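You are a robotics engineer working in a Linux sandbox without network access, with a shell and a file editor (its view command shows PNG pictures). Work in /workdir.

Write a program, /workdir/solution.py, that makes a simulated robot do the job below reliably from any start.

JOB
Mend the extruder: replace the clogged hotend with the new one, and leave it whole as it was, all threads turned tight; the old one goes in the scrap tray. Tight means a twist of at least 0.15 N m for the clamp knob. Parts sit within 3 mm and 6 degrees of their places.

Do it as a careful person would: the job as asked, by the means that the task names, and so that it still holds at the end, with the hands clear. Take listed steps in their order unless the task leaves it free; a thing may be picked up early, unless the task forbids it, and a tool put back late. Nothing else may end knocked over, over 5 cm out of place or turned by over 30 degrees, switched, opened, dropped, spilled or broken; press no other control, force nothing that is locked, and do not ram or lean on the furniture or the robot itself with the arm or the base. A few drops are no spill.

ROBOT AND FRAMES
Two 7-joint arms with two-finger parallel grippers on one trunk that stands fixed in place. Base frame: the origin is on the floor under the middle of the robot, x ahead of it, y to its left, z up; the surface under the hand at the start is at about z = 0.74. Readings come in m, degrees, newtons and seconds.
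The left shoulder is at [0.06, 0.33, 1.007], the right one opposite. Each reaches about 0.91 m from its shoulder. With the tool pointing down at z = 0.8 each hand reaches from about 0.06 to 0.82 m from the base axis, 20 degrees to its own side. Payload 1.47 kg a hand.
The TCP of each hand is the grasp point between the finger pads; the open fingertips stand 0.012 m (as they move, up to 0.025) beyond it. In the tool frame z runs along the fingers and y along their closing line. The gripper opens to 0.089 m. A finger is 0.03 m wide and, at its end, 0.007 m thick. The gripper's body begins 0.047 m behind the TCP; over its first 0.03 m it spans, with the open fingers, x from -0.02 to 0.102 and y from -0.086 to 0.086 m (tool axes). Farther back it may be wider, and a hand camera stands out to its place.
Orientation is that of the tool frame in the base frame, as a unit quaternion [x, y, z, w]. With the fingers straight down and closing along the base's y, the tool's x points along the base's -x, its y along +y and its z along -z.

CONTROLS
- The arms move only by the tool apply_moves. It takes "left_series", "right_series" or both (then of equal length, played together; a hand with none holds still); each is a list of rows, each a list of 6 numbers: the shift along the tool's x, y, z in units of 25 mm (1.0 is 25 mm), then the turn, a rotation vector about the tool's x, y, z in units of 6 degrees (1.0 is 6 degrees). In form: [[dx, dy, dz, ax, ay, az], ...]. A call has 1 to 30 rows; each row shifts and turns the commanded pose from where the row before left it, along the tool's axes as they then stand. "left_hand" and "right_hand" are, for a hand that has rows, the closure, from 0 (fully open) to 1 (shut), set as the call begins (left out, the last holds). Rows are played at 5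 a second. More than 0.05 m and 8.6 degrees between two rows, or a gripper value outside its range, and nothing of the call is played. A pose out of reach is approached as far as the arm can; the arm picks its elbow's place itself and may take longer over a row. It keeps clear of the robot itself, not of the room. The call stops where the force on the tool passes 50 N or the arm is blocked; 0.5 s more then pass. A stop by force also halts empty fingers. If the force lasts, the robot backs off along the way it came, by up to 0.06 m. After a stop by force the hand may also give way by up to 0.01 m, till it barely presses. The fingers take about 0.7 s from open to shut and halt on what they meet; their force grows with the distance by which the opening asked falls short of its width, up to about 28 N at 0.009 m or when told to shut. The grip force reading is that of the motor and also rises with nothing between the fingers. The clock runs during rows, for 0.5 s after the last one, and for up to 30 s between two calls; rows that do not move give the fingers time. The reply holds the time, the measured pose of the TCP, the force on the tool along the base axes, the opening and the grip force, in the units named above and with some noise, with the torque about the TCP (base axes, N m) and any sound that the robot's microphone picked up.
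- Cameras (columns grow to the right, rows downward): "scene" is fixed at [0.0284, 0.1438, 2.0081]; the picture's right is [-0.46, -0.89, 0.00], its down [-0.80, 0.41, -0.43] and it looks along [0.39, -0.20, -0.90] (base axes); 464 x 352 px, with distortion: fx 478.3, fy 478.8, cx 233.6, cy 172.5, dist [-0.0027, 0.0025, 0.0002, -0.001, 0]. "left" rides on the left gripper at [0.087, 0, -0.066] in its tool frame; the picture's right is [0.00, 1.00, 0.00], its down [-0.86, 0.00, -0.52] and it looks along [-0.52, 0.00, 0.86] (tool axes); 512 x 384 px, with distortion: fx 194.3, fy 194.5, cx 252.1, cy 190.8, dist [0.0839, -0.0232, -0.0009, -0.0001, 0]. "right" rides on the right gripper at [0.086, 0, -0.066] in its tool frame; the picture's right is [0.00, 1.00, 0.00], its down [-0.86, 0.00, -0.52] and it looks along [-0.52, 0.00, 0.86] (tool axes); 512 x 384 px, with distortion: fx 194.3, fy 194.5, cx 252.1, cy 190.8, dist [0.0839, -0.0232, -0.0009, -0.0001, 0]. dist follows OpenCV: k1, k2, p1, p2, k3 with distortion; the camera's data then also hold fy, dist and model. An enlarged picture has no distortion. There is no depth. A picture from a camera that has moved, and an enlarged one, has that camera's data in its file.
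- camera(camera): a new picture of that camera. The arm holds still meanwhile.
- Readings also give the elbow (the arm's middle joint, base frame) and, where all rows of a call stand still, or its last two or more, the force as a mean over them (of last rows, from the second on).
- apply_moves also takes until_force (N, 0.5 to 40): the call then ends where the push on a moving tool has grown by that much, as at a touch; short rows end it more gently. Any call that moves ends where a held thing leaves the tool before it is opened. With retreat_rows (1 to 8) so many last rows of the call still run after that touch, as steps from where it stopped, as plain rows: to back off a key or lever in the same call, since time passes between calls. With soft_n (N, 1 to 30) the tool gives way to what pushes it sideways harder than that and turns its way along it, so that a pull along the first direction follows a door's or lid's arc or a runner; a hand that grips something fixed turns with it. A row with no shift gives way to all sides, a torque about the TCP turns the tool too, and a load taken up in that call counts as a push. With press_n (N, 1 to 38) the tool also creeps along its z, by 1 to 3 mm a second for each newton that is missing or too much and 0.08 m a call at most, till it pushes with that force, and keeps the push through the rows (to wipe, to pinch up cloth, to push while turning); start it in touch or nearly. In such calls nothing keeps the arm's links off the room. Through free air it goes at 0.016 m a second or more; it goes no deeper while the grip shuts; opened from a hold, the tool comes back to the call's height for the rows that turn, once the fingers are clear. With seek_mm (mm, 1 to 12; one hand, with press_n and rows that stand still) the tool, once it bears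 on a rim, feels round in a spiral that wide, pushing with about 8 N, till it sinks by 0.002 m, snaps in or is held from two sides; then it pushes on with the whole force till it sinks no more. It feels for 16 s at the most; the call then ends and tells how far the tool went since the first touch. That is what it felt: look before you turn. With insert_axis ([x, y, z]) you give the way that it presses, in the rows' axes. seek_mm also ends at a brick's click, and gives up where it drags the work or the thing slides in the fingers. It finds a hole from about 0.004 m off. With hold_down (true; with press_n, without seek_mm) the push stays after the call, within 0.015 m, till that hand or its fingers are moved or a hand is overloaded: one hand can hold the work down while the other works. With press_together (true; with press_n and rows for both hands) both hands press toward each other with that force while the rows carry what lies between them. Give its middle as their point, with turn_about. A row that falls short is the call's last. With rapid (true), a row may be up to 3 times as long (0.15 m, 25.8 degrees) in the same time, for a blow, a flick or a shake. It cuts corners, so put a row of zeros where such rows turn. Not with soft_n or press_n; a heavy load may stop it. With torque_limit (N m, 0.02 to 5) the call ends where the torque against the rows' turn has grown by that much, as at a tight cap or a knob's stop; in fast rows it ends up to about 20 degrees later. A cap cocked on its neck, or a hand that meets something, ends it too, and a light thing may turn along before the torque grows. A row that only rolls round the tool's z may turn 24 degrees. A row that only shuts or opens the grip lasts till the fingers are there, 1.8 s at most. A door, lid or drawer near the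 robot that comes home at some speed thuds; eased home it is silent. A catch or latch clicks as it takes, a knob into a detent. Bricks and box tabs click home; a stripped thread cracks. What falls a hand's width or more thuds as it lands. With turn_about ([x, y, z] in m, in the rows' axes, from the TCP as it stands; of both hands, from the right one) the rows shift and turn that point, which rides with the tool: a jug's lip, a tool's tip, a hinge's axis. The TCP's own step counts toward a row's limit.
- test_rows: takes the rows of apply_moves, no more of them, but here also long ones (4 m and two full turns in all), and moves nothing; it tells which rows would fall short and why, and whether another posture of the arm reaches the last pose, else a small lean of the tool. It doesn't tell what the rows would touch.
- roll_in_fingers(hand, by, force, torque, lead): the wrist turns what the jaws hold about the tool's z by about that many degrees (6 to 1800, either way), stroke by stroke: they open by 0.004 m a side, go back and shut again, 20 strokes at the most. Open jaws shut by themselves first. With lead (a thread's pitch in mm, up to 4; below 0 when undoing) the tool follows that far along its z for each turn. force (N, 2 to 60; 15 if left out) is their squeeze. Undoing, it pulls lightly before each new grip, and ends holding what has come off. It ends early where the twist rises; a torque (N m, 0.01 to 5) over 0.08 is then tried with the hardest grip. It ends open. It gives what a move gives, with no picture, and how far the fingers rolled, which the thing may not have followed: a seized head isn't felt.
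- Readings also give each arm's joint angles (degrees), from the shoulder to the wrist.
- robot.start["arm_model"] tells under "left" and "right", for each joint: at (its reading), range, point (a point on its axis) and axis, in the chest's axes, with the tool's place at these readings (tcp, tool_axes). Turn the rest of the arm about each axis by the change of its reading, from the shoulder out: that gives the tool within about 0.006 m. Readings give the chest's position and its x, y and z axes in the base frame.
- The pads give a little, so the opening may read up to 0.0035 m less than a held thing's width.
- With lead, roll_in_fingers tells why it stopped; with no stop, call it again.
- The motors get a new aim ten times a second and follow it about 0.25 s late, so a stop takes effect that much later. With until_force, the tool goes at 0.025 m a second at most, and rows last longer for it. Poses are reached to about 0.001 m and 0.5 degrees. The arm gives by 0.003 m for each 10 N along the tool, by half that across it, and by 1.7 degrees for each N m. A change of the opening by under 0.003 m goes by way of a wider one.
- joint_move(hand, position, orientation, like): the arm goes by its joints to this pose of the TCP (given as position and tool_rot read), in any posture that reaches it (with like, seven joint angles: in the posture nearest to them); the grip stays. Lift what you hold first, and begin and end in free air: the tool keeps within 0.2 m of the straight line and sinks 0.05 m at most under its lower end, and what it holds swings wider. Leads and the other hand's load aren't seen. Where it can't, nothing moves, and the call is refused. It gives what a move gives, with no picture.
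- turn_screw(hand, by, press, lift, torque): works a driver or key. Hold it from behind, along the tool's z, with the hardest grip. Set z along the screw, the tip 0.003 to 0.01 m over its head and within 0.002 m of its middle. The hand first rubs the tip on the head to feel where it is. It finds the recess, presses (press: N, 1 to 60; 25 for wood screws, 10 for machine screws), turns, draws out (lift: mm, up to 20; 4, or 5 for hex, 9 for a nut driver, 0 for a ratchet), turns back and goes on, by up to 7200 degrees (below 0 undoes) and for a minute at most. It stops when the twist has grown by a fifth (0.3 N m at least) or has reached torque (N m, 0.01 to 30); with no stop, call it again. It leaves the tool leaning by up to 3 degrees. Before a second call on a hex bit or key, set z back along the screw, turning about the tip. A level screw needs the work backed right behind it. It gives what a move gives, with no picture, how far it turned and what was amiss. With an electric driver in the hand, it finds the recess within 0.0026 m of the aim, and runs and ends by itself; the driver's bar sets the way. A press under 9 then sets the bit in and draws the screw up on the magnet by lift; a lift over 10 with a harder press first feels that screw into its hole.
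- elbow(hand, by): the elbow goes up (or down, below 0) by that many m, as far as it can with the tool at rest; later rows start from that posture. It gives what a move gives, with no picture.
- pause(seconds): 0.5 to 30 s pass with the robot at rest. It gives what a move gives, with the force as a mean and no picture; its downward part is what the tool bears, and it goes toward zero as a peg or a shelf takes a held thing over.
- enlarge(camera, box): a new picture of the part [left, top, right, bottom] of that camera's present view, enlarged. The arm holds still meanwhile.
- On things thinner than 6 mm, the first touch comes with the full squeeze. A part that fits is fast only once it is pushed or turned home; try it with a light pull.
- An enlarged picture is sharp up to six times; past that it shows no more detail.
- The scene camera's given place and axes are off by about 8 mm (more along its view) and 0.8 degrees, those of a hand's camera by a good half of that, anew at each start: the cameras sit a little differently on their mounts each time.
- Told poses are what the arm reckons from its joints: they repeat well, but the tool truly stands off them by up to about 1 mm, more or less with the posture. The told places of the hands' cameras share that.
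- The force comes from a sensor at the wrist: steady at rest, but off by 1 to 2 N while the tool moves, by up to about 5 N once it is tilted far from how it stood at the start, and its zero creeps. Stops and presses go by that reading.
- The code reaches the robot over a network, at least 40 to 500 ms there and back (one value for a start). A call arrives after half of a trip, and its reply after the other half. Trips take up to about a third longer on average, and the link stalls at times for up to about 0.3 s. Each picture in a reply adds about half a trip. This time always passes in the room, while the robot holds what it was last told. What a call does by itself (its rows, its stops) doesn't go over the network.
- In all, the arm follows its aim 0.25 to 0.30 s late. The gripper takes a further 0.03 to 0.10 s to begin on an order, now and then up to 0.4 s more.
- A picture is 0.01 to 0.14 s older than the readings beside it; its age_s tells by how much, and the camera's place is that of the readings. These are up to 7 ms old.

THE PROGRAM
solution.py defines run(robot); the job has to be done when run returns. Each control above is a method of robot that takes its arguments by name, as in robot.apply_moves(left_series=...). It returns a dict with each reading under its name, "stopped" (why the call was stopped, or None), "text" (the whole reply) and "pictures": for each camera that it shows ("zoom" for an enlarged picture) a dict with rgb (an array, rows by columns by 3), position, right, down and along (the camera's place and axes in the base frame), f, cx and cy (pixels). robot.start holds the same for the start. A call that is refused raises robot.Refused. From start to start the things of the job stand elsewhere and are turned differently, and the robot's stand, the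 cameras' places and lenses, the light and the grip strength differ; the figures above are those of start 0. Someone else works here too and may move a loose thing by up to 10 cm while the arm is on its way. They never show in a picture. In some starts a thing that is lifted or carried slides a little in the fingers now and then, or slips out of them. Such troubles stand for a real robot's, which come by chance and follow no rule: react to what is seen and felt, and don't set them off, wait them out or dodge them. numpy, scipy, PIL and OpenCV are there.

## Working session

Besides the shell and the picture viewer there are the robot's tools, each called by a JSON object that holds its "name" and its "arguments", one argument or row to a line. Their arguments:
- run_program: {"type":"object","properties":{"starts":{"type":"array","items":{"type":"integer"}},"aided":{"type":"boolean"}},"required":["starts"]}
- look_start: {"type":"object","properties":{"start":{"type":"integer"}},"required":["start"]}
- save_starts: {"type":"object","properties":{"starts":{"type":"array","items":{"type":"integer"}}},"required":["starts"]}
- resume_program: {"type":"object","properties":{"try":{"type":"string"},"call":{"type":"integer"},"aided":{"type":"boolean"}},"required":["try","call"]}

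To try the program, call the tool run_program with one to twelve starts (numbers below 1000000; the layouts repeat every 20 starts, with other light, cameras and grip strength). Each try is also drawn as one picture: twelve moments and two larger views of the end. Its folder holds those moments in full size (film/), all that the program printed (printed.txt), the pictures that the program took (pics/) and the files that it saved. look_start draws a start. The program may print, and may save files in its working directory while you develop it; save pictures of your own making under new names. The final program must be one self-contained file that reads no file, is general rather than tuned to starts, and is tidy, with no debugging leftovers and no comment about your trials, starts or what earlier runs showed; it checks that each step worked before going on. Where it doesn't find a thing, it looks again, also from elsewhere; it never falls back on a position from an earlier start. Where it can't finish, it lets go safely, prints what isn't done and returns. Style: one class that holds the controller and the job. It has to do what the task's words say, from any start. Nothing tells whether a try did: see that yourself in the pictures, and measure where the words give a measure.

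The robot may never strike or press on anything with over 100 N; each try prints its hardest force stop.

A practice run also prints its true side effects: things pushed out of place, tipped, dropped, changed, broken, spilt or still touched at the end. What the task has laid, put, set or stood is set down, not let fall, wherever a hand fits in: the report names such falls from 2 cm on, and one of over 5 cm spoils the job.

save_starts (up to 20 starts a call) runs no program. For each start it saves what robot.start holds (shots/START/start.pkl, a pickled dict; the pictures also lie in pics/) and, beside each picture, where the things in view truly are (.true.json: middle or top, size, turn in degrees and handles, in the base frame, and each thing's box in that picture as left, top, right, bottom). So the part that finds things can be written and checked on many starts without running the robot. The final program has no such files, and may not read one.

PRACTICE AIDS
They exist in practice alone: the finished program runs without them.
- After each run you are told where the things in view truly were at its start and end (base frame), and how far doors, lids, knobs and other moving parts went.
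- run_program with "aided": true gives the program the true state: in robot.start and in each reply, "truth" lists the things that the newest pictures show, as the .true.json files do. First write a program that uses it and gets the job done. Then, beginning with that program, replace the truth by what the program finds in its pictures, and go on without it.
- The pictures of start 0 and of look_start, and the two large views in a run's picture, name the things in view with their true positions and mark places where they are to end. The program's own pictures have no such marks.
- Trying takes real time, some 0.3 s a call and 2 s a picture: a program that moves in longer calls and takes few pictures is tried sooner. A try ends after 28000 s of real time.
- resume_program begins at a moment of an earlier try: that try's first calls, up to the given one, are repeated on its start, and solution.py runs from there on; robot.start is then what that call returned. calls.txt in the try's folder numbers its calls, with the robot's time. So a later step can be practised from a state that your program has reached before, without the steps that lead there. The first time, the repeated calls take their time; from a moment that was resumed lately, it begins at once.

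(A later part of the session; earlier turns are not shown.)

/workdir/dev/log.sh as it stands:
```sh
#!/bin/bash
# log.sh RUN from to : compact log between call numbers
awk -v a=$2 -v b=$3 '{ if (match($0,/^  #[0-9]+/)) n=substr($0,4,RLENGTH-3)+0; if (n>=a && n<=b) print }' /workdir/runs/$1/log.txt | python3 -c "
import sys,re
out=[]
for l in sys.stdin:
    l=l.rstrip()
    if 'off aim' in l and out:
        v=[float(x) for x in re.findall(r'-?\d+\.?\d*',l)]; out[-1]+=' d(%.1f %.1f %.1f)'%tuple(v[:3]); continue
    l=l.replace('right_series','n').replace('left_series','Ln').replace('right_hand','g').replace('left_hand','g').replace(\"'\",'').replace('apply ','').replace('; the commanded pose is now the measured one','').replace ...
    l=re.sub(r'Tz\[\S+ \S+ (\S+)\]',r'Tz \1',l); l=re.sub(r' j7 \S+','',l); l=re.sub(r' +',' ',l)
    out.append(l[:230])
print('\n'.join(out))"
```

```bash
cd /workdir/dev; cat p4_job.py; cat debug.py
```

```text
    # ---------------------------------------------------------------- finding things

    def spot(self, hand, name):
        """Look for the thing from where the hand is now."""
        view = self.look_round(hand)
        for place in self.patches(name, view, self.evidence(name, view)):
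            view = self.look(hand, place, 1.7 * PARTS[name].shape.radius + 0.015)
            if name in self.places and name not in ("body", "tray") and self.on_seat(name, view):
                return True
            fit = self.search(name, view)
            if fit:
                self.note(name, self.level(name, fit.T))
                return True
        return False

    def find(self, hand, name):
        """Look for the thing from here, from above where it was last, and then from all over the mat."""
        if self.spot(hand, name):
            return
        lookouts = [(self.middle(name), 0.16)] if name in self.places else []
        for point, height in lookouts + [(self.mat_centre() + (0, side), 0.22) for side in (0, 0.15, -0.15)]:
            for wrist in (40, 160, 280):
                T = self.over(hand, point, TABLE + height, wrist)
                if self.room(T, self.margin()) > 0.01:
                    self.travel(hand, T)
                    if self.spot(hand, name):
                        return
        raise RuntimeError(f"the {name} was not to be seen")

    def refit(self, name, view):
        """Bring the place of a thing that stands on the table up to date. False if the view doesn't show it."""
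        fit = self.fit(name, view, self.where(name), self.on_table(view.hand))
        if fit.match < 0.7:
            fit = max(fit, self.search(name, view) or fit, key=lambda fit: fit.match)
        if fit.match > 0.55:
            self.note(name, self.level(name, fit.T))
        return fit.match > 0.55

    def on_seat(self, name, view):
        """Bring up to date how the part sits in the extruder. False if the view doesn't show it there."""
        seat, spread = self.where("body") @ PARTS[name].seat, np.array([0.7, 0.7, 2, 1, 1, 1])
        fit = self.fit(name, view, seat, spread, reach=3 * MM)
        if fit.match < 0.7:
            fit = max(fit, self.fit(name, view, raised(seat, THREAD), spread, reach=3 * MM), key=lambda fit: fit.match)
        if fit.match > 0.5:
            self.note(name, fit.T, "body")
        return fit.match > 0.5

    def see(self, hand, name):
        """Check where the thing lies, from close by. False if it had to be searched for."""
        base = self.places[name][0] or name
        view = self.look(hand, self.middle(base), PARTS[base].shape.radius + 0.012)
        if not self.refit(base, view):
            self.find(hand, base)
        elif base == name or self.on_seat(name, view):
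            return True
        else:
            self.note(name, self.resting(name, self.where(name)))
            self.find(hand, name)
        return False

    def see_held(self, hand, name, view):
        """Bring up to date how the part sits in the fingers. False if the view doesn't tell."""
        guess, axes = self.where(name), self.tool(hand)[:3, :3]
        fit = self.fit(name, view, guess, np.array([0.7, 0.7, 0.5, 0.3, 0.4, 0.5]), axes, reach=2.5 * MM)
        if fit.match < 0.75 or norm(fit.change[:3]) > 1.5 * MM:
            evidence = self.evidence(name, view)
            for down in (0, 8 * MM):
                T = raised(guess, -down)
                for spread in ([5, 0.7, 5, 0.3, 6, 0.5], [2, 0.7, 2, 0.3, 2, 0.5]):
                    T = self.align(name, view, evidence, T, np.array(spread), axes)[1]
                level = np.c_[guess[:, :3], (*apply(T, PARTS[name].shape.middle) - guess[:3, :3] @ PARTS[name].shape.middle, 1)]
                for start, pitch, doubt in ((level, 0.7, 0), (T, 5, 0.1)):
                    slid = self.fit(name, view, start, np.array([3, 0.7, 3, 0.3, pitch, 0.5]), axes, reach=3 * MM)
                    slid.match -= doubt
                    fit = max(fit, slid, key=lambda fit: fit.match)
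        if fit.match > 0.55:
            self.note(name, fit.T, hand)
        return fit.match > 0.55

    def survey(self):
        """Find the extruder, the tray and the new hotend, and choose the hand that does the work."""
        for hand in SHOULDER:
            self.chart(self.view_from(hand, self.robot.start["pictures"][hand]))
        for name in ("old hotend", "clamp", "shroud", *KNOBS):
            self.places[name] = "body", PARTS[name].seat
        for name, hands in (("body", "right left"), ("tray", "left right"), ("new hotend", "left right")):
            if not any(self.spot(hand, name) for hand in hands.split()):
                self.find("right", name)
        if norm(self.where("body")[:2, 3] - SHOULDER["right"]) > REACH:
            self.worker = "left"
        self.calibrate(self.worker)

    def calibrate(self, hand):
        """Work out how the hand's camera really sits, from views of one thing from four sides."""
        name = "body" if hand == self.worker else "tray"
        for _ in range(3):
            self.error[hand], sightings = np.eye(4), []
            for wrist, ahead, height in ((20, 0.01, 0.12), (110, -0.02, 0.1), (200, 0.02, 0.1), (290, -0.01, 0.12)):
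                T = self.over(hand, self.middle(name), TABLE + height, wrist) @ pose((ahead, 0, 0))
                self.travel(hand, T, WIDEST)
                view = self.look(hand, self.middle(name), PARTS[name].shape.radius + 0.012)
                if self.refit(name, view):
                    sightings.append((view, self.fit(name, view, self.where(name), self.on_table(hand))))
                    self.look_round(hand)
                else:
                    self.find(hand, name)
            sightings = [(view, fit) for view, fit in sightings if fit.match > 0.55]
            if len(sightings) >= 3 and self.solve_camera(hand, name, sightings) < 1.5 * MM:
                self.calibrated.add(hand)
                return
        raise RuntimeError(f"the {hand} camera's views of the {name} did not agree")

    # ---------------------------------------------------------------- picking up

    def takers(self, goal):
        """The hands that can take a part to this goal."""
        if goal != "tray":
            return [self.worker]
        return [hand for hand in SHOULDER if norm(self.middle("tray")[:2] - SHOULDER[hand]) < REACH - 0.02]

    def choose_grip(self, name, goal):
        """The best hand for the part, and its pose when it grips."""
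        info, margin, options = PARTS[name], self.margin(), []
        seated = self.places[name][0] == "body"
        for hand in [self.worker] if seated else SHOULDER:
            for turn in range(0, 360, 15 if name in KNOBS else 180):
                T = self.where(name) @ info.hold @ spin(turn)
                if seated:
                    T = downward(T[:3, 3], heading(T))
                if not self.reaches(hand, T):
                    continue
                cost = 3 * (hand not in self.takers(goal)) + (hand not in self.busy)
                cost += 2 * (turn and info.turns == 360 and (seated or goal == "seat") and name != "body")
                cost += 200 * max(0, -self.room(T, margin))
                cost += 0 if seated else 500 * max(0, 4 * MM - self.finger_room(name, T))
                wanted = ROLL[0] if seated and name in KNOBS and goal == "aside" else roll(hand, self.aim[hand])
                options.append((cost + abs(roll(hand, T) - wanted) / 600, hand, T))
        if not options:
            raise RuntimeError(f"the {name} lies out of reach")
        return min(options, key=lambda option: option[0])[1:]

    def come_to(self, name, goal):
        """Hover over the part, having just seen it. Gives the hand and its pose for the grip."""
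        hand, T = self.choose_grip(name, goal)
        for _ in range(5):
            if hand not in self.calibrated:
                self.calibrate(hand)
            self.travel(hand, T, PARTS[name].opening)
            seen = self.see(hand, name)
            before, (hand, T) = hand, self.choose_grip(name, goal)
            way = offset(inv(self.aim[hand]) @ T)
            if seen and hand == before and norm(way[:2]) < 0.01 and norm(way[3:]) < 20 * DEG:
                return hand, T
        raise RuntimeError(f"the {name} did not stay where it was seen")

    def pick(self, hand, name, T):
        """Grip the part and lift it clear."""
        info, seated = PARTS[name], self.places[name][0] == "body"
        if self.lower(hand, T, force=4) > 2 * MM:
            return
        part = self.where(name)
        if name in KNOBS and seated:
            if not self.unscrew(hand, name):
                return
            part = raised(self.where("body") @ info.seat, THREAD)
            part[:2, 3] = self.tool(hand)[:2, 3]
        else:
            self.grip(hand, info.width - FIRM)
        if abs(self.reply[hand + "_finger_gap"] - info.width) > 4 * MM:
            self.grip(hand, info.opening)
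            return
        tool = self.tool(hand)
        part = pose(-tool[:3, 1] * apply(inv(tool), apply(part, info.shape.middle))[1]) @ part
        if info.turns < 360:
            part = part @ spin(heading(tool) - heading(part @ info.hold))
        self.note(name, part, hand)
        self.misses, start = 0, self.aim[hand]
        end = raised(start, 0.027) if seated else self.passing(hand, start)
        self.play(hand, self.straight(start, end, 5 * MM), until_force=12)
        self.holds(hand, name)

    # ---------------------------------------------------------------- putting down

    def placing(self, hand, name, spot, taker):
        """The tool's pose that stands the held part on this spot, turned so that `taker` can pick it up."""
        info, margin, options = PARTS[name], self.margin(), []
        level = self.level(name, self.where(name))
        for turn in range(0, 360, 15):
            part = spin(turn) @ level
            part = self.resting(name, pose((*spot - apply(part, info.shape.middle)[:2], 0)) @ part)
            T = part @ inv(self.places[name][1])
            if self.reaches(hand, T):
                cost = abs(roll(hand, T) - roll(hand, self.aim[hand])) / 180 + 200 * max(0, 0.01 - self.room(T, margin))
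                if taker and name not in KNOBS:
                    cost += 5 * (not ROLL[0] + 20 < roll(taker, part @ info.hold) < ROLL[1] - 20)
                options.append((cost, T))
        if not options:
            raise RuntimeError(f"there is no place in reach for the {name}")
        return min(options, key=lambda option: option[0])[1]

    def set_down(self, hand, name, spot, taker=None):
        """Lower the held part onto the spot below the hand and let go of it."""
        seen = self.see_held(hand, name, self.look(hand, self.middle(name), PARTS[name].shape.radius + 0.02))
        short = self.lower(hand, self.placing(hand, name, spot, taker), beyond=6 * MM, force=2.5)
        if self.holds(hand, name) and short < (0.01 if seen else 0.02):
            self.release(hand, name)
            self.note(name, self.level(name, self.where(name)))

    def set_aside(self, hand, name, taker):
        spot = self.free_spot(name, {hand, taker})
        if self.travel(hand, self.placing(hand, name, spot, taker)):
            self.set_down(hand, name, spot, taker)

    def scrap(self, hand, name):
        spot = self.middle("tray")[:2]
        if self.travel(hand, self.placing(hand, name, spot, None)):
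            if not self.refit("tray", self.look(hand, self.middle("tray"), TRAY.radius + 0.02)):
                self.find(hand, "tray")
            elif norm(self.middle("tray")[:2] - spot) < 0.008:
                self.set_down(hand, name, spot)

    def seating(self, hand, name):
        """The tool's pose at which the held part sits in the extruder."""
        T = self.where("body") @ PARTS[name].seat @ inv(self.places[name][1])
        if name in KNOBS:
            stud = self.where("body") @ PARTS[name].seat
            T = stud @ spin(ROLL[1] - roll(hand, T)) @ inv(stud) @ T
        return T

    def line_up(self, hand, name):
        """See the extruder and the held part in one view. False if the hand is not over the seat."""
        view = self.look(hand, (self.middle("body") + self.middle(name)) / 2, BODY.radius)
        held = self.see_held(hand, name, view)
        if not self.refit("body", view):
            self.find(hand, "body")
            return False
        if not held:
            self.set_aside(hand, name, hand)
            return False
        way = offset(inv(self.seating(hand, name)) @ self.tool(hand))
        return norm((self.seating(hand, name) - self.tool(hand))[:2, 3]) < 6 * MM and norm(way[3:]) < 8 * DEG

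    def seat(self, hand, name):
        """Lay the held part into the extruder; a knob is then screwed down."""
        knob = name in KNOBS
        approach = 0.012 if knob else 0.028
        if not self.travel(hand, raised(self.seating(hand, name), approach)):
            return
        if self.tool(hand)[2, 3] > self.seating(hand, name)[2, 3] + approach + 5 * MM:
            if not self.line_up(hand, name) or self.lower(hand, raised(self.seating(hand, name), approach)) > 2 * MM:
                return
        if not self.holds(hand, name) or not self.line_up(hand, name):
            return
        self.misses += 1
        short = self.lower(hand, raised(self.seating(hand, name), THREAD * knob), beyond=2 * MM)
        if not self.holds(hand, name) or short > 1.5 * MM:
            return
        if knob:
            self.screw_on(hand, name)
        else:
            self.release(hand, name)
            self.places[name] = "body", PARTS[name].seat

    # ---------------------------------------------------------------- the knobs

    def stroke(self, hand, axis, wrist, press, gap, **options):
        """Grip, bear down so that the extruder stays put, and turn about an upright axis. False if stopped."""
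        start, about = self.aim[hand], pose((*axis[:2], 0))
        degrees = wrist - roll(hand, start)
        count = int(abs(degrees) / 24.01) + 1
        way = [about @ spin(degrees * i / count) @ inv(about) @ start for i in range(count + 1)]
        return self.play(hand, [start] * 3 + [raised(T, -press * GIVE) for T in way] + way[-1:], gap, **options)

    def wind(self, hand, name, wrist, place):
        """Let go of the knob, and roll the wrist to where the next stroke begins, with the TCP at this place."""
        start = self.aim[hand]
        centred, degrees = downward(place, heading(start)), wrist - roll(hand, start)
        count = int(abs(degrees) / 24.01) + 1
        way = [centred @ spin(-degrees * (i + 1) / count) for i in range(count)]
        self.play(hand, [start, start, *self.straight(start, centred, 0.01), *way], PARTS[name].opening)
        self.check_aim(hand)

    def unscrew(self, hand, name):
        """Undo the knob between the open fingers. True once it is held and has come free."""
        width, place = PARTS[name].width, self.aim[hand][:3, 3]
        self.tight.discard(name)
        for count in range(13):
            self.wind(hand, name, ROLL[0], place)
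            unloaded = self.feel(hand) if count >= 7 else None
            self.stroke(hand, place, ROLL[1], 2.5 if count else 11, width - FIRM)
            if abs(self.reply[hand + "_finger_gap"] - width) > 4 * MM:
                break
            if unloaded is not None:
                start = self.aim[hand]
                self.play(hand, [raised(start, 2.5 * MM)])
                free = unloaded - self.feel(hand) < 1.2
                self.play(hand, [start])
                if free:
                    return True
        self.grip(hand, PARTS[name].opening)
        return False

    def screw_on(self, hand, name):
        """Start the knob with a light grip, run it down its stud, and tighten it."""
        width = PARTS[name].width
        place = (self.where("body") @ PARTS[name].seat @ PARTS[name].hold)[:3, 3] + (0, 0, 2.5 * MM)
        for _ in range(13):
            press, squeeze = (3, 4 * MM) if self.load(hand) else (7, FIRM)
            stopped = not self.stroke(hand, place, ROLL[0], press, width - squeeze, torque_limit=0.08)
            self.places[name] = "body", PARTS[name].seat
            if abs(self.reply[hand + "_finger_gap"] - width) > 4 * MM or stopped and self.tighten(hand, name, place):
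                break
            self.wind(hand, name, ROLL[1], place)
        self.grip(hand, PARTS[name].opening)

    def tighten(self, hand, name, place):
        """Turn the knob on step by step, reading the twist that it bears at rest. False if it is still loose."""
        self.wind(hand, name, np.clip(roll(hand, self.aim[hand]), ROLL[0] + 110, ROLL[1]), place)
        zero, twists = self.reply[hand + "_wrist_torque"][2], []
        self.grip(hand, PARTS[name].width - FIRM)
        for count in range(32):
            lack = BEAR - self.reply[hand + "_wrist_force"][2]
            room = self.tool(hand)[2, 3] > place[2] - 4 * MM
            self.play(hand, [raised(self.aim[hand], -0.8 * GIVE * (lack if room else min(lack, 0))) @ spin(3 * (count > 0))])
            twists.append(self.reply[hand + "_wrist_torque"][2] - zero)
            if count >= 3 and np.mean(twists[-4:]) >= TIGHT + 0.05 or count == 8 and np.mean(twists[-6:]) < 0.04:
                break
        twist = np.convolve(twists, np.ones(4) / 4, "valid").max()
        self.play(hand, [raised(self.aim[hand], self.reply[hand + "_wrist_force"][2] * GIVE)])
        if twist > TIGHT + 0.02:
            self.tight.add(name)
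            print(f"The {name} bears a twist of {twist:.2f} N m.")
        return twist > TIGHT / 2

    # ---------------------------------------------------------------- the job

    def is_at(self, name, goal):
        carrier, T = self.places[name]
        if goal == "aside":
            return carrier is None
        if goal == "tray":
            return carrier is None and self.in_tray(self.outline(name))
        points = PARTS[name].shape.points
        if carrier != "body" or name in KNOBS and name not in self.tight:
            return False
        if name in KNOBS:
            points = points.mean(0)[None]
        return norm(apply(T, points) - apply(PARTS[name].seat, points), axis=1).max() < 2.5 * MM

    def put(self, hand, name, goal):
        """Take the held part to its goal, or to where it can be picked up in the way that the goal needs."""
        takers = self.takers(goal)
        slid = offset(self.places[name][1] @ PARTS[name].hold)
        firm = self.misses < 2 and norm(slid[3:]) < 10 * DEG and slid[2] < (3 if name in KNOBS else 8) * MM
        if goal == "tray" and hand in takers:
            self.scrap(hand, name)
        elif goal == "seat" and hand in takers and firm:
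            self.seat(hand, name)
        elif takers:
            self.set_aside(hand, name, takers[0])
        else:
            raise RuntimeError("the tray stands out of reach")

    def bring(self, name, goal):
        """Move the part until a look shows it at its goal."""
        for _ in range(24):
            carrier = self.places[name][0]
            if carrier in SHOULDER:
                self.put(carrier, name, goal)
                continue
            hand, T = self.come_to(name, goal)
            if self.is_at(name, goal):
                return
            loose = name in KNOBS and goal == "seat" and self.places[name][0] == "body" and name not in self.tight
            if not loose:
                self.pick(hand, name, T)
            elif self.lower(hand, T, force=4) < 2 * MM:
                self.screw_on(hand, name)
        raise RuntimeError(f"the {name} did not get there in many tries")

    def put_back(self, stand):
        """Turning the knobs drags the extruder round a little: slide it back, unless someone has moved it."""
        for _ in range(3):
            hand, T = self.come_to("body", "seat")
            way = offset(inv(self.where("body")) @ stand)
            if norm(way[:2]) > 0.035 or norm(way[:2]) < 3 * MM and abs(way[5]) < 3 * DEG:
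                return
            if self.lower(hand, T, force=4) < 2 * MM:
                self.grip(hand, PARTS["body"].width - FIRM)
                start = self.aim[hand]
                self.note("body", self.where("body"), hand)
                self.play(hand, self.straight(start, stand @ inv(self.where("body")) @ start, 4 * MM, 4), until_force=10)
                self.release(hand, "body")

    def clear_hands(self):
        """Set down whatever is held, and lift the hands away from the work."""
        for hand in list(self.busy):
            name = self.load(hand)
            try:
                if name:
                    self.set_aside(hand, name, hand)
            except (RuntimeError, self.robot.Refused) as trouble:
                print(f"The {name} could not be set aside: {trouble}.")
            if self.load(hand):
                self.lower(hand, raised(self.aim[hand], TABLE - self.outline(name)[:, 2].min()))
                self.release(hand, name)
            start = self.aim[hand]
            self.play(hand, self.straight(start, raised(start, max(TABLE + 0.16 - start[2, 3], 0)), 0.02))

    def mend(self):
        steps = list(STEPS)
        try:
            self.survey()
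            stand = self.where("body")
            while steps:
                self.bring(*steps[0])
                del steps[0]
            self.put_back(stand)
            print("The extruder is mended, and the old hotend lies in the scrap tray.")
        except (RuntimeError, self.robot.Refused) as trouble:
            print(f"Stopped: {trouble}.")
            for name, goal in steps:
                print(f"Not done: the {name} has not been {GOALS[goal]}.")
        finally:
            self.clear_hands()


def run(robot):
    Mender(robot).mend()


# ======================= development only =======================
import builtins, pickle, time, traceback

LOG = open("log.txt", "w")


def print(*a):
    builtins.print(*a, file=LOG, flush=True)
    if a and str(a[0])[:1] not in " <>":
        builtins.print(*a)


class Spy:
    def __init__(self, robot):
        self.inner, self.n, self.start, self.Refused = robot, 0, robot.start, robot.Refused
        self.truth = {}
        self.clock = robot.start.get("clock", 0)

    def __getattr__(self, name):
        def call(**kw):
            if self.clock > 1100:
                raise SystemError("dev clock cap")
            r = getattr(self.inner, name)(**kw)
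            self.n += 1
            self.clock = r.get("clock", self.clock)
            if r.get("truth") is not None:
                self.truth = r["truth"]
            if name not in ("enlarge", "camera"):
                h = "left" if "left_series" in kw or kw.get("hand") == "left" else "right"
                opts = {k: (len(v) if "series" in k else np.round(v, 3).tolist() if isinstance(v, (float, list)) else v) for k, v in kw.items()}
                f = lambda k, d=2, s=1: np.round(np.array(r.get(h + k, np.nan)) * s, d).tolist()
                print(f"  #{self.n} t{self.clock:.0f} {name[:5]} {opts} p{f('_position', 1, 1000)} j7 {r.get(h + '_joint angles', [0] * 7)[6]} ely {r.get(h + '_elbow', [0] * 3)[1]:.2f} F{f('_wrist_force', 1)} Tz{f('_wrist_torque', 3)} gap{f('_finger_gap', 1, 1000)}/{f('_finger_force', 0)}",
                      f"mean{f('_mean force')}" if h + "_mean force" in r else "", f"STOP {r['stopped']}" if r["stopped"] else "",
                      *[l for l in r["text"].splitlines() if "sound" in l.lower() or "heard" in l.lower()])
            return r
        return call


def show(T):
    e = Rotation.from_matrix(T[:3, :3]).as_euler("ZYX", degrees=True)
    return f"[{T[0,3]*1e3:.1f} {T[1,3]*1e3:.1f} {T[2,3]*1e3:.1f} | {e[0]:.1f} {e[1]:.1f} {e[2]:.1f}]"


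def overlay(m, view, name, T):
    img = getattr(view, "img", None)
    if img is None:
        img = view.img = np.ascontiguousarray(view.rgb[..., ::-1])
    group = [(s, T @ f) for s, f in m.with_parts(name)]
    e = m.edges(view, group[:1], group[1:] + m.surroundings(name, view), MM)
    if e is not None:
        for (u, v), miss, st in zip(m.project(view, e.points)[0], e.miss, e.strength):
            good = abs(miss) < max(0.5 * MM, e.pixel) and st > 0.3
            cv2.circle(img, (int(round(u)), int(round(v))), 1, (0, 255, 0) if good else (255, 0, 255), -1)
    return img


def instrument():
    plain = {k: getattr(Mender, k) for k in dir(Mender) if not k.startswith("__")}
    depth = [0]

    def view_from(self, hand, picture):
        view = plain["view_from"](self, hand, picture)
        view.rgb, view.n = picture["rgb"], getattr(self.robot, "n", 0)
        if SAVE_VIEWS:
            pickle.dump(dict(pic={k: v for k, v in picture.items() if k != "rgb"}, png=cv2.imencode(".png", picture["rgb"])[1], hand=hand, state=state(self), truth=self.robot.truth), open(f"v{view.n:03d}{hand[0]}.pkl", "wb"))
        return view

    def report(self, tag, name, view, fit):
        if fit is None:
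            print(f"  {tag} {name} #{view.n}: none")
            cv2.imwrite(f"o{view.n:03d}.jpg", getattr(view, "img", view.rgb[..., ::-1]))
            return
        print(f"  {tag} {name} #{view.n}: edge {fit.edge:.2f} cover {fit.cover:.2f} {show(fit.T)}")
        cv2.imwrite(f"o{view.n:03d}.jpg", overlay(self, view, name, fit.T))

    def nested(key):
        def f(self, name, view, *a, **k):
            depth[0] += 1
            t = time.process_time()
            try:
                r = plain[key](self, name, view, *a, **k)
            finally:
                depth[0] -= 1
            if depth[0] == 0:
                report(self, f"{key}({time.process_time() - t:.1f}s)", name, view, r)
            return r
        return f

    def traced(key):
        def f(self, *a, **k):
            if key == "holds":
                r = plain[key](self, *a, **k)
                if not r:
                    print("LOST", *a, f"(after call {self.robot.n})")
                return r
            if key == "find":
                print("FIND", *a, f"(after call {self.robot.n})")
            print(f"> {key}", *[x for x in a if isinstance(x, (str, int, float))], f"(after call {self.robot.n})")
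            if key in CHECKPOINTS:
                pickle.dump(state(self), open(f"state{self.robot.n:03d}.pkl", "wb"))
            r = plain[key](self, *a, **k)
            if key == "solve_camera":
                print("  camera", a[0], np.round(offset(self.error[a[0]]) / UNITS, 2), round(r * 1000, 2))
            if key == "see_held":
                s = offset(self.places[a[1]][1] @ PARTS[a[1]].hold) / UNITS
                if not r or s[2] > 2.5 or norm(s[3:]) > 3:
                    print("SLID", a[1], r, np.round(s).astype(int), f"(call {self.robot.n})")
            if isinstance(r, (bool, float, str, np.floating, np.bool_)):
                print(f"< {key} {r}")
            return r
        return f

    def play(self, hand, poses, *a, **k):
        r = plain["play"](self, hand, poses, *a, **k)
        d = self.tool(hand) @ inv(poses[-1])
        print("       off aim", np.round((self.tool(hand) - poses[-1])[:3, 3] * 1e3, 2), np.round(offset(d)[3:] / DEG, 2))
        return r

    Mender.view_from, Mender.play = view_from, play
    for key in ("fit", "search", "best_fit"):
        if key in plain:
            setattr(Mender, key, nested(key))
    for key in TRACED:
        if key in plain:
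            setattr(Mender, key, traced(key))


def state(m):
    return {k: v for k, v in m.__dict__.items() if k not in ("robot", "reply")} | {"reply": {k: v for k, v in m.reply.items() if k not in ("pictures", "arm_model", "truth")}}


SAVE_VIEWS = True
CHECKPOINTS = ("bring", "screw_on", "tighten")
TRACED = CHECKPOINTS + ("survey", "calibrate", "solve_camera", "find", "spot", "come_to", "see", "pick", "unscrew", "put", "set_aside", "scrap", "seat", "line_up", "lower", "is_at", "put_back", "holds", "see_held")
instrument()
plain_run = globals().get("run")


def run(robot):
    try:
        (globals().get("experiment") or plain_run)(Spy(robot))
    except Exception:
        print(traceback.format_exc())
```

```bash
cd /workdir/dev; ls ../runs | tail -30; ./log.sh 013_start37 80 110; echo ------; ./log.sh 013_start39 0 80
```

```text
009_start9
010_start0
010_start1
010_start2
010_start4
010_start5
010_start6
010_start7
010_start8
011_start1
012_start23
012_start24
012_start27
012_start29
012_start30
012_start31
012_start32
012_start33
012_start34
012_start35
012_start36
012_start38
013_start27
013_start32
013_start33
013_start37
013_start38
013_start39
013_start40
013_start41
 #80 t238 {g: 0.302 rapid: True n: 8} p[485.0 -213.6 838.0] ely -0.28 F[-0.1 0.0 -0.5] Tz 0.0 gap62.4/0.0 d(0.6 -0.8 0.0)
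> see right shroud (after call 80)
 fit(0.1s) body #81: edge 0.77 cover 0.63 [511.0 -204.7 739.8 | 20.7 0.0 0.1]
 fit(0.2s) shroud #81: edge 0.92 cover 0.91 [511.3 -204.7 739.6 | 20.7 -0.6 -0.4]
< see True
> is_at shroud aside (after call 81)
< is_at False
> pick right shroud (after call 81)
> lower right (after call 81)
 #82 t242 {uf: 4 n: 12} p[484.1 -215.3 785.4] ely -0.24 F[-0.3 0.0 -0.1] Tz 0.0 gap62.4/0.0 d(0.1 -0.6 -0.5)
< lower -0.00045575763608152187
 #83 t243 {g: 0.617 n: 1} p[484.0 -215.4 785.6] ely -0.24 F[-0.1 -0.2 0.0] Tz 0.0 gap45.9/28.0 mean[-0.17 -0.23 -0.21] d(-0.0 -0.7 -0.3)
 #84 t245 {uf: 12 n: 6} p[484.1 -214.6 813.2] ely -0.26 F[-0.2 -0.1 -0.7] Tz -0.01 gap45.9/28.0 d(0.1 0.1 0.3)
> put right shroud aside (after call 84)
> set_aside right shroud right (after call 84)
 #85 t248 {n: 14} p[392.1 -245.5 823.6] ely -0.37 F[0.4 -0.1 -0.7] Tz 0.0 gap45.9/28.0 STOP row 12 : the arm was blocked (forearm on something outside) d(18.7 7.1 17.3)
 #86 t250 elbow {hand: right by: 0.1} p[392.0 -245.7 823.2] ely -0.37 F[0.1 -0.1 -0.9] Tz 0.0 gap45.9/28.0
 #87 t251 {n: 4} p[383.3 -245.7 818.2] ely -0.38 F[0.2 0.0 -0.6] Tz 0.0 gap45.9/27.0 STOP row 3 : the arm was blocked (forearm on something outside) d(9.9 6.9 11.9)
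 #88 t252 elbow {hand: right by: 0.1} p[382.9 -245.9 818.1] ely -0.38 F[-0.1 0.1 -0.6] Tz 0.0 gap45.9/28.0
Stopped: the right arm did not get where it had to go.
Not done: the shroud has not been taken off.
Not done: the clamp has not been taken off.
Not done: the old hotend has not been put in the scrap tray.
Not done: the new hotend has not been fitted.
Not done: the clamp has not been fitted.
Not done: the shroud has not been fitted.
Not done: the left knob has not been fitted.
Not done: the right knob has not been fitted.
> set_aside right shroud right (after call 88)
 #89 t254 {n: 6} p[377.4 -235.9 816.3] ely -0.37 F[-0.1 -0.2 -0.5] Tz 0.0 gap45.9/28.0 STOP row 4 : the arm was blocked (forearm on something outside) d(4.0 16.9 10.0)
 #90 t256 elbow {hand: right by: 0.1} p[377.2 -236.0 816.2] ely -0.37 F[0.1 -0.4 -0.8] Tz 0.0 gap45.9/28.0
 #91 t258 {n: 6} p[372.9 -225.7 818.5] ely -0.37 F[-0.1 -0.3 -0.7] Tz -0.01 gap45.9/28.0 STOP row 4 : the arm was blocked (forearm on something outside) d(-0.6 27.1 12.2)
 #92 t259 elbow {hand: right by: 0.1} p[372.9 -225.7 818.4] ely -0.37 F[-0.1 -0.4 -0.8] Tz -0.01 gap45.9/28.0
The shroud could not be set aside: the right arm did not get where it had to go.
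> lower right (after call 92)
 #93 t262 {uf: 3 n: 9} p[372.7 -225.6 779.7] ely -0.33 F[-0.2 0.1 -0.7] Tz 0.0 gap45.9/28.0 d(-0.2 0.1 -0.3)
< lower -0.0003150934255432558
 #94 t263 {g: 0.302 n: 1} p[372.6 -225.5 779.8] ely -0.33 F[0.0 0.2 -0.4] Tz 0.0 gap62.1/0.0 mean[-0.06 0.01 -0.53] d(-0.3 0.2 -0.2)
 #95 t265 {n: 6} p[372.8 -225.6 819.2] ely -0.37 F[0.2 -0.3 -0.5] Tz 0.0 gap62.1/0.0 STOP row 4 : the arm was blocked (forearm on something outside) d(-0.1 0.1 -80.8)
------
> survey (after call 0)
> spot right body (after call 0)
 search(0.7s) body #2: edge 0.89 cover 0.87 [595.9 -274.4 724.2 | -23.8 -0.2 -0.0]
< spot True
> spot left tray (after call 2)
 search(0.5s) tray #4: edge 0.87 cover 0.95 [531.9 12.4 746.3 | 6.5 2.3 -0.7]
< spot True
> spot left new hotend (after call 4)
 search(0.9s) new hotend #6: edge 0.62 cover 0.81 [548.1 -171.4 734.8 | -53.3 -0.8 -0.4]
< spot True
> calibrate right (after call 6)
 #7 t8 {Ln: 14} p[350.4 419.7 1049.5] ely 0.38 F[0.3 -0.2 -0.3] Tz 0.0 gap88.8/0.0 d(0.4 -0.3 -0.5)
 #8 t10 {g: 0.0 rapid: True n: 8} p[550.1 -273.4 940.1] ely -0.38 F[-0.2 0.2 -0.2] Tz 0.0 gap88.8/0.0 d(0.2 0.3 0.1)
 #9 t14 joint {hand: right position: [0.55 -0.274 0.94] like: [66.559 30.0 -60.0 114.1 30.0 61.2 131.6] orientation: [-0.395 0.919 0.0 0.0]} p[550.0 -273.5 940.5] ely -0.25 F[0.3 -0.1 -0.3] Tz 0.0 gap88.8/0.0
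 #10 t15 {g: 0.0 n: 5} p[597.4 -283.7 859.0] ely -0.20 F[-0.2 0.0 -0.2] Tz -0.01 gap88.8/0.0 d(-0.7 -0.1 -1.0)
 fit(0.1s) body #11: edge 0.42 cover 0.77 [593.3 -274.1 734.5 | -23.5 -0.1 -0.5]
 search(0.9s) body #11: edge 0.74 cover 0.86 [594.4 -273.2 726.2 | -24.0 0.1 -0.1]
 fit(0.1s) body #11: edge 0.42 cover 0.77 [593.2 -274.1 734.6 | -23.5 -0.1 -0.5]
 #13 t19 {g: 0.0 rapid: True n: 8} p[597.5 -259.7 841.0] ely -0.23 F[0.1 0.1 0.0] Tz 0.0 gap88.8/0.0 d(0.3 0.5 1.0)
 fit(0.1s) body #14: edge 0.33 cover 0.53 [589.0 -272.3 729.9 | -22.8 0.5 -0.1]
 search(0.9s) body #14: edge 0.74 cover 0.67 [587.9 -274.8 727.2 | -23.6 -0.9 0.1]
 fit(0.1s) body #14: edge 0.45 cover 0.55 [587.8 -275.8 737.0 | -23.3 -1.0 -0.6]
 #16 t23 {g: 0.0 rapid: True n: 8} p[617.8 -271.0 840.5] ely -0.27 F[-0.3 0.2 -0.1] Tz 0.0 gap88.8/0.0 d(0.8 0.1 0.5)
 fit(0.1s) body #17: edge 0.42 cover 0.64 [586.3 -279.1 731.6 | -23.3 -0.1 -1.0]
 search(0.9s) body #17: edge 0.93 cover 0.76 [588.1 -280.9 727.3 | -23.6 0.3 0.2]
 fit(0.1s) body #17: edge 0.56 cover 0.68 [590.1 -278.7 737.7 | -23.6 -0.1 1.3]
 #19 t27 {g: 0.0 rapid: True n: 8} p[604.1 -295.4 860.1] ely -0.30 F[0.1 0.0 -0.3] Tz 0.0 gap88.8/0.0 d(0.4 -0.3 0.1)
 fit(0.1s) body #20: edge 0.85 cover 0.89 [594.5 -279.7 727.6 | -23.7 -0.0 0.0]
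 fit(0.1s) body #20: edge 0.86 cover 0.88 [594.5 -279.7 727.6 | -23.5 -0.0 0.3]
 #22 t33 {g: 0.0 rapid: True n: 20} p[597.5 -289.0 860.4] ely -0.21 F[0.0 0.1 0.4] Tz 0.0 gap88.8/0.0 d(0.8 -0.1 0.4)
 fit(0.1s) body #23: edge 0.64 cover 0.83 [596.6 -273.9 725.8 | -23.5 1.0 0.7]
 search(1.0s) body #23: edge 0.84 cover 0.88 [594.3 -273.3 726.5 | -23.8 0.3 0.6]
 fit(0.1s) body #23: edge 0.43 cover 0.79 [593.1 -274.4 734.9 | -23.5 -0.1 -0.5]
 #25 t37 {g: 0.0 rapid: True n: 8} p[597.4 -259.7 839.4] ely -0.24 F[-0.1 0.2 0.1] Tz 0.0 gap88.8/0.0 d(0.3 0.7 -0.6)
 fit(0.1s) body #26: edge 0.34 cover 0.46 [590.7 -273.6 735.3 | -23.1 -0.0 0.1]
 search(1.0s) body #26: edge 0.70 cover 0.68 [587.7 -274.4 727.1 | -23.9 -0.7 0.2]
 fit(0.1s) body #26: edge 0.48 cover 0.56 [587.9 -275.2 736.5 | -24.3 -1.1 -0.8]
 #28 t41 {g: 0.0 rapid: True n: 8} p[617.0 -270.7 839.4] ely -0.27 F[0.3 0.3 0.0] Tz -0.01 gap88.8/0.0 d(0.2 0.1 -0.6)
 fit(0.1s) body #29: edge 0.24 cover 0.51 [589.0 -276.0 745.9 | -21.1 -0.3 -1.0]
 search(0.9s) body #29: edge 0.93 cover 0.75 [588.3 -281.2 727.0 | -23.6 0.3 -0.0]
 fit(0.1s) body #29: edge 0.57 cover 0.67 [590.3 -278.9 737.7 | -23.6 -0.2 1.2]
 #31 t45 {g: 0.0 rapid: True n: 8} p[603.9 -295.1 859.9] ely -0.31 F[0.3 0.1 -0.4] Tz 0.0 gap88.8/0.0 d(0.0 0.2 -0.1)
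 fit(0.1s) body #32: edge 0.84 cover 0.89 [594.5 -279.9 727.3 | -23.6 -0.1 -0.0]
 fit(0.1s) body #32: edge 0.85 cover 0.89 [594.5 -279.8 727.4 | -23.6 -0.0 0.2]
 #34 t51 {g: 0.0 rapid: True n: 20} p[596.9 -289.1 859.4] ely -0.22 F[-0.1 0.1 -0.1] Tz 0.0 gap88.8/0.0 d(0.2 -0.1 -0.6)
 fit(0.1s) body #35: edge 0.59 cover 0.83 [597.1 -273.9 725.8 | -23.6 0.4 0.7]
 search(1.0s) body #35: edge 0.86 cover 0.89 [594.4 -273.1 726.4 | -23.8 0.1 0.6]
 fit(0.1s) body #35: edge 0.43 cover 0.78 [592.9 -274.1 735.2 | -23.5 -0.1 -0.5]
 #37 t55 {g: 0.0 rapid: True n: 8} p[597.3 -260.2 839.9] ely -0.24 F[-0.1 0.2 -0.3] Tz 0.0 gap88.8/0.0 d(0.2 0.0 -0.1)
 fit(0.1s) body #38: edge 0.30 cover 0.52 [589.7 -272.4 731.0 | -23.4 0.1 -0.0]
 search(0.8s) body #38: edge 0.75 cover 0.68 [587.8 -274.6 727.2 | -23.9 -0.6 0.1]
 fit(0.1s) body #38: edge 0.44 cover 0.55 [587.9 -275.6 736.8 | -23.8 -1.0 -0.7]
 #40 t59 {g: 0.0 rapid: True n: 8} p[617.1 -271.0 840.3] ely -0.28 F[-0.2 0.1 0.1] Tz 0.0 gap88.8/0.0 d(0.2 -0.0 0.3)
 fit(0.1s) body #41: edge 0.23 cover 0.51 [589.4 -276.0 747.1 | -20.8 -0.3 -1.0]
 search(0.9s) body #41: edge 0.92 cover 0.75 [588.1 -281.3 727.0 | -23.6 0.3 0.2]
 fit(0.1s) body #41: edge 0.56 cover 0.66 [590.2 -279.0 738.0 | -23.6 -0.2 1.2]
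 #43 t63 {g: 0.0 rapid: True n: 8} p[604.0 -295.0 860.1] ely -0.31 F[0.0 0.0 -0.3] Tz 0.0 gap88.8/0.0 d(0.3 0.4 0.1)
 fit(0.1s) body #44: edge 0.29 cover 0.76 [593.7 -281.9 727.4 | -23.7 -0.2 -0.2]
 search(1.0s) body #44: edge 0.87 cover 0.89 [594.6 -279.7 727.6 | -23.5 0.0 0.3]
 fit(0.1s) body #44: edge 0.86 cover 0.89 [594.6 -279.7 727.6 | -23.5 -0.1 0.2]
Stopped: the right cameras views of the body did not agree.
Not done: the left knob has not been taken off.
Not done: the right knob has not been taken off.
Not done: the shroud has not been taken off.
Not done: the clamp has not been taken off.
Not done: the old hotend has not been put in the scrap tray.
Not done: the new hotend has not been fitted.
Not done: the clamp has not been fitted.
Not done: the shroud has not been fitted.
Not done: the left knob has not been fitted.
Not done: the right knob has not been fitted.
 #46 t66 {n: 2} p[603.4 -295.5 898.8] ely -0.31 F[-0.1 0.1 -0.3] Tz 0.0 gap88.8/0.0 d(-0.3 -0.2 -1.2)
```

```bash
cd /workdir; head -c 3000 truth20.txt; echo; cat dev/off.py; cat dev/t6.py; cat dev/t11.py
```

```text
--- 0
[0.3785, 0.0989, 1.0902] [0.4405, -0.3027, 1.0239] [-0.0001, 0.0001, 1.007] [0.0284 0.1438 2.0081]
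   blade fuse (0.516, 0.32, 0.759) [0.019, 0.005, 0.019] -90.0 0 [0.749, 0.768] 
   blade fuse (0.516, 0.365, 0.759) [0.019, 0.005, 0.019] -90.0 0 [0.749, 0.768] 
   clamp knob (0.433, -0.153, 0.787) [0.023, 0.023, 0.022] -122.0 0 [0.776, 0.798] 
   clamp knob (0.463, -0.104, 0.787) [0.023, 0.023, 0.022] -122.0 0 [0.776, 0.798] 
   clogged hotend (0.425, -0.114, 0.759) [0.022, 0.068, 0.022] -122.0 0 [0.748, 0.77] 
   extruder body (0.459, -0.135, 0.761) [0.08, 0.103, 0.043] -122.0 0 [0.74, 0.783] 
   fan shroud (0.43, -0.117, 0.766) [0.08, 0.057, 0.036] -122.0 0 [0.748, 0.784] 
   hotend clamp (0.448, -0.129, 0.765) [0.08, 0.012, 0.012] -122.0 0 [0.759, 0.771] 
   leaflet (0.78, -0.218, 0.873) [0.42, 0.193, 0.265] -87.0 0 [0.74, 1.005] 
   new hotend (0.489, -0.011, 0.751) [0.022, 0.068, 0.022] 155.0 0 [0.74, 0.762] 
   parts stand (0.54, 0.32, 0.748) [0.14, 0.096, 0.016] -90.0 0 [0.74, 0.756] 
   plug-in relay (0.516, 0.275, 0.764) [0.023, 0.015, 0.034] -90.0 0 [0.747, 0.781] 
   scrap (0.525, 0.13, 0.744) [0.104, 0.124] -90.0 None None 
   scrap tray (0.525, 0.13, 0.754) [0.11, 0.13, 0.028] -90.0 0 [0.74, 0.768] 
   terminal plug (0.564, 0.294, 0.759) [0.017, 0.012, 0.023] -90.0 0 [0.748, 0.771] 
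--- 1
[0.4627, -0.0107, 1.0727] [0.449, -0.4305, 1.0284] [0.0, -0.0, 1.007] [0.1786 0.6903 1.4963]
   blade fuse (0.566, 0.22, 0.759) [0.019, 0.005, 0.019] -90.0 0 [0.749, 0.768] 
   blade fuse (0.566, 0.265, 0.759) [0.019, 0.005, 0.019] -90.0 0 [0.749, 0.768] 
   clamp knob (0.602, -0.282, 0.787) [0.023, 0.023, 0.022] -160.0 0 [0.776, 0.798] 
   clamp knob (0.656, -0.262, 0.787) [0.023, 0.023, 0.022] -160.0 0 [0.776, 0.798] 
   clogged hotend (0.62, -0.246, 0.759) [0.022, 0.068, 0.022] -160.0 0 [0.748, 0.77] 
   extruder body (0.633, -0.284, 0.761) [0.08, 0.103, 0.043] -160.0 0 [0.74, 0.783] 
   fan shroud (0.622, -0.252, 0.766) [0.08, 0.057, 0.036] -160.0 0 [0.748, 0.784] 
   hotend clamp (0.629, -0.272, 0.765) [0.08, 0.012, 0.012] -160.0 0 [0.759, 0.771] 
   new hotend (0.562, -0.152, 0.751) [0.022, 0.068, 0.022] -151.0 0 [0.74, 0.762] 
   parts stand (0.59, 0.22, 0.748) [0.14, 0.096, 0.016] -90.0 0 [0.74, 0.756] 
   plug-in relay (0.566, 0.175, 0.764) [0.023, 0.015, 0.034] -90.0 0 [0.747, 0.781] 
   scrap (0.575, 0.03, 0.744) [0.104, 0.124] -90.0 None None 
   scrap tray (0.575, 0.03, 0.754) [0.11, 0.13, 0.028] -90.0 0 [0.74, 0.768] 
   terminal plug (0.614, 0.194, 0.759) [0.017, 0.012, 0.023] -90.0 0 [0.748, 0.771] 
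   terminal plug (0.614, 0.246, 0.759) [0.017, 0.012, 0.023] -90.0 0 [0.748, 0.771] 
--- 2
[0.4442, 0.1317, 1.0144] [0.4364, -0.3082, 1.0019] [0.0001, -0.0001, 1.007] [ 0.4213 -0.1558  1.6627]
   blade fuse (0.566, 0.32, 0.759) [0.019, 0.005, 0.019] -90.0 0 [0.749, 0.768] 
   blade fuse (0.566, 0.365, 0.759) [0.019, 0.005, 0.019] -90.0 0 [0.749, 0.768] 
   clamp knob (0.641, -0.197, 0.787) [0.023, 0.023, 0.022] -97.0 0 [0.776, 0.798
import pickle,json,time,sys,glob,os
src=lambda *f:''.join(open('/workdir/dev/'+x).read() for x in f)
exec(src('p1_model.py','p2_vision.py','p3_motion.py','p4_job.py'))
_d=src('debug.py'); exec(_d[_d.index('def show'):_d.index('def instrument')])
sys.path.insert(0,'/workdir/dev')
from mont import mont
def load(path):
    d=pickle.load(open(path,'rb'))
    m=Mender.__new__(Mender); m.__dict__.update(d['state'])
    for h in m.mount: pass
    pic=dict(d['pic'],rgb=cv2.imdecode(d['png'],1))
    v=m.view_from(d['hand'],pic); v.rgb=pic['rgb']
    return m,v,d['truth']
def true_pose(truth,name):
    tn={'body':'extruder body','tray':'scrap tray','new hotend':'new hotend','old hotend':'clogged hotend','clamp':'hotend clamp','shroud':'fan shroud'}[name]
    t=[t for t in truth if t['name']==tn]
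    if not t: return None
    t=t[0]; T=spin(t['yaw']+90); P=PARTS[name].shape.points
    T[:3,3]=np.array(t['centre'])-apply(T,PARTS[name].shape.middle)
    return T
def err(name,T,true):
    if true is None: return 'no truth'
    per=PARTS[name].turns; mid=PARTS[name].shape.middle
    ya=(np.degrees(np.arctan2(T[1,0],T[0,0])-np.arctan2(true[1,0],true[0,0]))+per/2)%per-per/2
    return f'{norm((apply(T,mid)-apply(true,mid))[:2])*1000:3.0f}mm{ya:4.0f}'
from off import *
for run in sys.argv[1:]:
  for p in sorted(glob.glob(f'/workdir/runs/{run}/v*r.pkl')):
    d=pickle.load(open(p,'rb')); r=d['state']['reply']
    print(run,p[-9:-4],r['right_position'],r['right_elbow'],r['right_joint angles'])
from off import *
ims=[]
for a in sys.argv[1:]:
    p,name=a.split(':'); name=name.replace('_',' ')
    m,v,tr=load(f'/workdir/runs/{p}.pkl'); m.random=np.random.default_rng(0)
    fits=[]; plain=m.fit
    def spy(name,view,T,*a,**k):
        f=plain(name,view,T,*a,**k); fits.append((f,T)); return f
    m.fit=spy
    ev=m.evidence(name,v); ps=m.patches(name,v,ev)
    m.search(name,v)
    print(p,len(ps),[(round(float(f.edge),2),round(float(f.cover),2)) for f,T in fits])
    f=max(fits,key=lambda f:f[0].match)[0] if fits else None
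    if f: print('    ',show(f.T),[t['centre'] for t in tr if name.split()[-1] in t['name'] and 'centre' in t])
    ims.append(overlay(m,v,name,f.T) if f else np.ascontiguousarray(v.rgb[...,::-1]))
mont(ims,'tmp.png',3,0.75)
```

```bash
cd /workdir/dev; export OMP_NUM_THREADS=1 OPENBLAS_NUM_THREADS=1; python3 t6.py 013_start37 | cut -c1-200; ls ../runs/013_start37 | grep -v '^[vo][0-9]' | head -30; grep -n "joint\|elbow" ../runs/013_start37/log.txt | cut -c1-250
```

```text
013_start37 v000r [0.4018, -0.3758, 1.0923] [0.033, -0.1791, 1.262] [-66.8, -38.2, 40.6, 119.7, 23.8, 91.1, 147.6]
013_start37 v001r [0.4018, -0.3758, 1.0923] [0.033, -0.1791, 1.262] [-66.8, -38.2, 40.6, 119.7, 23.8, 91.1, 147.6]
013_start37 v002r [0.4018, -0.3758, 1.0923] [0.033, -0.1791, 1.262] [-66.8, -38.2, 40.6, 119.7, 23.8, 91.1, 147.6]
013_start37 v009r [0.5113, -0.2128, 0.86] [0.1248, -0.2049, 1.2691] [-96.5, -23.5, 107.6, 125.3, 29.5, 51.1, 137.9]
013_start37 v010r [0.5113, -0.2128, 0.86] [0.1248, -0.2049, 1.2691] [-96.5, -23.5, 107.6, 125.3, 29.5, 51.1, 137.9]
013_start37 v012r [0.5098, -0.1896, 0.8399] [0.142, -0.2362, 1.2771] [-111.6, -17.2, 127.6, 126.0, 19.1, 44.9, 58.3]
013_start37 v013r [0.5098, -0.1896, 0.8399] [0.142, -0.2362, 1.2771] [-111.6, -17.2, 127.6, 126.0, 19.1, 44.9, 58.3]
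013_start37 v015r [0.54, -0.1891, 0.8395] [0.1688, -0.2439, 1.27] [-129.1, -18.9, 143.9, 119.5, 14.9, 46.0, -29.9]
013_start37 v016r [0.54, -0.1891, 0.8395] [0.1688, -0.2439, 1.27] [-129.1, -18.9, 143.9, 119.5, 14.9, 46.0, -29.9]
013_start37 v018r [0.5244, -0.2071, 0.8599] [0.1521, -0.2771, 1.2849] [-135.2, -11.5, 149.1, 123.6, 8.3, 46.6, -117.2]
013_start37 v019r [0.5244, -0.2071, 0.8599] [0.1521, -0.2771, 1.2849] [-135.2, -11.5, 149.1, 123.6, 8.3, 46.6, -117.2]
013_start37 v021r [0.5009, -0.1777, 0.8389] [0.1199, -0.182, 1.2579] [-93.9, -27.7, 109.9, 125.9, 34.8, 49.6, 129.1]
013_start37 v045r [0.4496, -0.1106, 0.7996] [0.14, -0.2431, 1.28] [-119.6, -14.1, 149.2, 132.7, 12.4, 36.1, -121.7]
013_start37 v049r [0.45, -0.1103, 0.8379] [0.124, -0.266, 1.29] [-114.9, -8.5, 144.1, 132.0, 7.8, 41.2, -118.4]
013_start37 v051r [0.515, -0.2335, 0.8377] [0.1331, -0.1612, 1.241] [-97.3, -34.5, 104.4, 125.1, 42.9, 54.1, 132.1]
013_start37 v075r [0.5096, -0.3153, 0.8004] [0.172, -0.2821, 1.278] [-142.2, -15.3, 144.3, 132.0, 15.3, 36.9, -129.7]
013_start37 v079r [0.5092, -0.314, 0.838] [0.1479, -0.2948, 1.289] [-136.7, -9.7, 138.4, 131.3, 9.5, 41.7, -125.2]
013_start37 v081r [0.485, -0.2136, 0.838] [0.13, -0.2768, 1.291] [-116.6, -8.6, 131.8, 133.3, 9.6, 41.1, -10.1]
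calls.txt
film
film.png
log.txt
pics
printed.txt
solution.py
state019.pkl
state049.pkl
state079.pkl
215:  #86 t250 elbow {'hand': 'right', 'by': 0.1} p[392.0, -245.7, 823.2] j7 4.3 ely -0.37 F[0.1, -0.1, -0.9] Tz[0.0, 0.04, 0.0] gap45.9/28.0  
218:  #88 t252 elbow {'hand': 'right', 'by': 0.1} p[382.9, -245.9, 818.1] j7 5.6 ely -0.38 F[-0.1, 0.1, -0.6] Tz[-0.03, 0.01, 0.0] gap45.9/28.0  
231:  #90 t256 elbow {'hand': 'right', 'by': 0.1} p[377.2, -236.0, 816.2] j7 7.0 ely -0.37 F[0.1, -0.4, -0.8] Tz[0.05, 0.02, 0.0] gap45.9/28.0  
234:  #92 t259 elbow {'hand': 'right', 'by': 0.1} p[372.9, -225.7, 818.4] j7 8.8 ely -0.37 F[-0.1, -0.4, -0.8] Tz[0.04, 0.0, -0.01] gap45.9/28.0  
```

{"name": "look_start", "arguments": {
  "start": 37
}}

```text
clock: 0.0
left_position: [0.5174, 0.0146, 1.0121]
left_tool_rot: [0.0, 1.0, 0.0, -0.001]
left_wrist_force: [0.0, 0.0, 0.0]
left_wrist_torque: [0.0, 0.0, 0.0]
left_finger_gap: 0.0888
left_finger_force: 0.1
left_joint angles: [13.1, 16.9, 25.5, 89.8, -7.4, 75.0, -140.5]
left_elbow: [0.182, 0.2791, 1.2739]
right_position: [0.4018, -0.3758, 1.0923]
right_tool_rot: [0.0, 1.0, 0.001, 0.0]
right_wrist_force: [0.0, 0.0, 0.0]
right_wrist_torque: [0.0, 0.0, 0.0]
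right_finger_gap: 0.0888
right_finger_force: 0.0
right_joint angles: [-66.8, -38.2, 40.6, 119.7, 23.8, 91.1, 147.6]
right_elbow: [0.033, -0.1791, 1.262]
chest position: [0.0001, 0.0001, 1.007]
chest axes: [[1.0, 0.0004, 0.0], [-0.0004, 1.0, 0.0], [0.0, 0.0, 1.0]]
pictures: runs/014_start37/pics/000_scene.png, runs/014_start37/pics/000_right.png, runs/014_start37/pics/000_left.png
```

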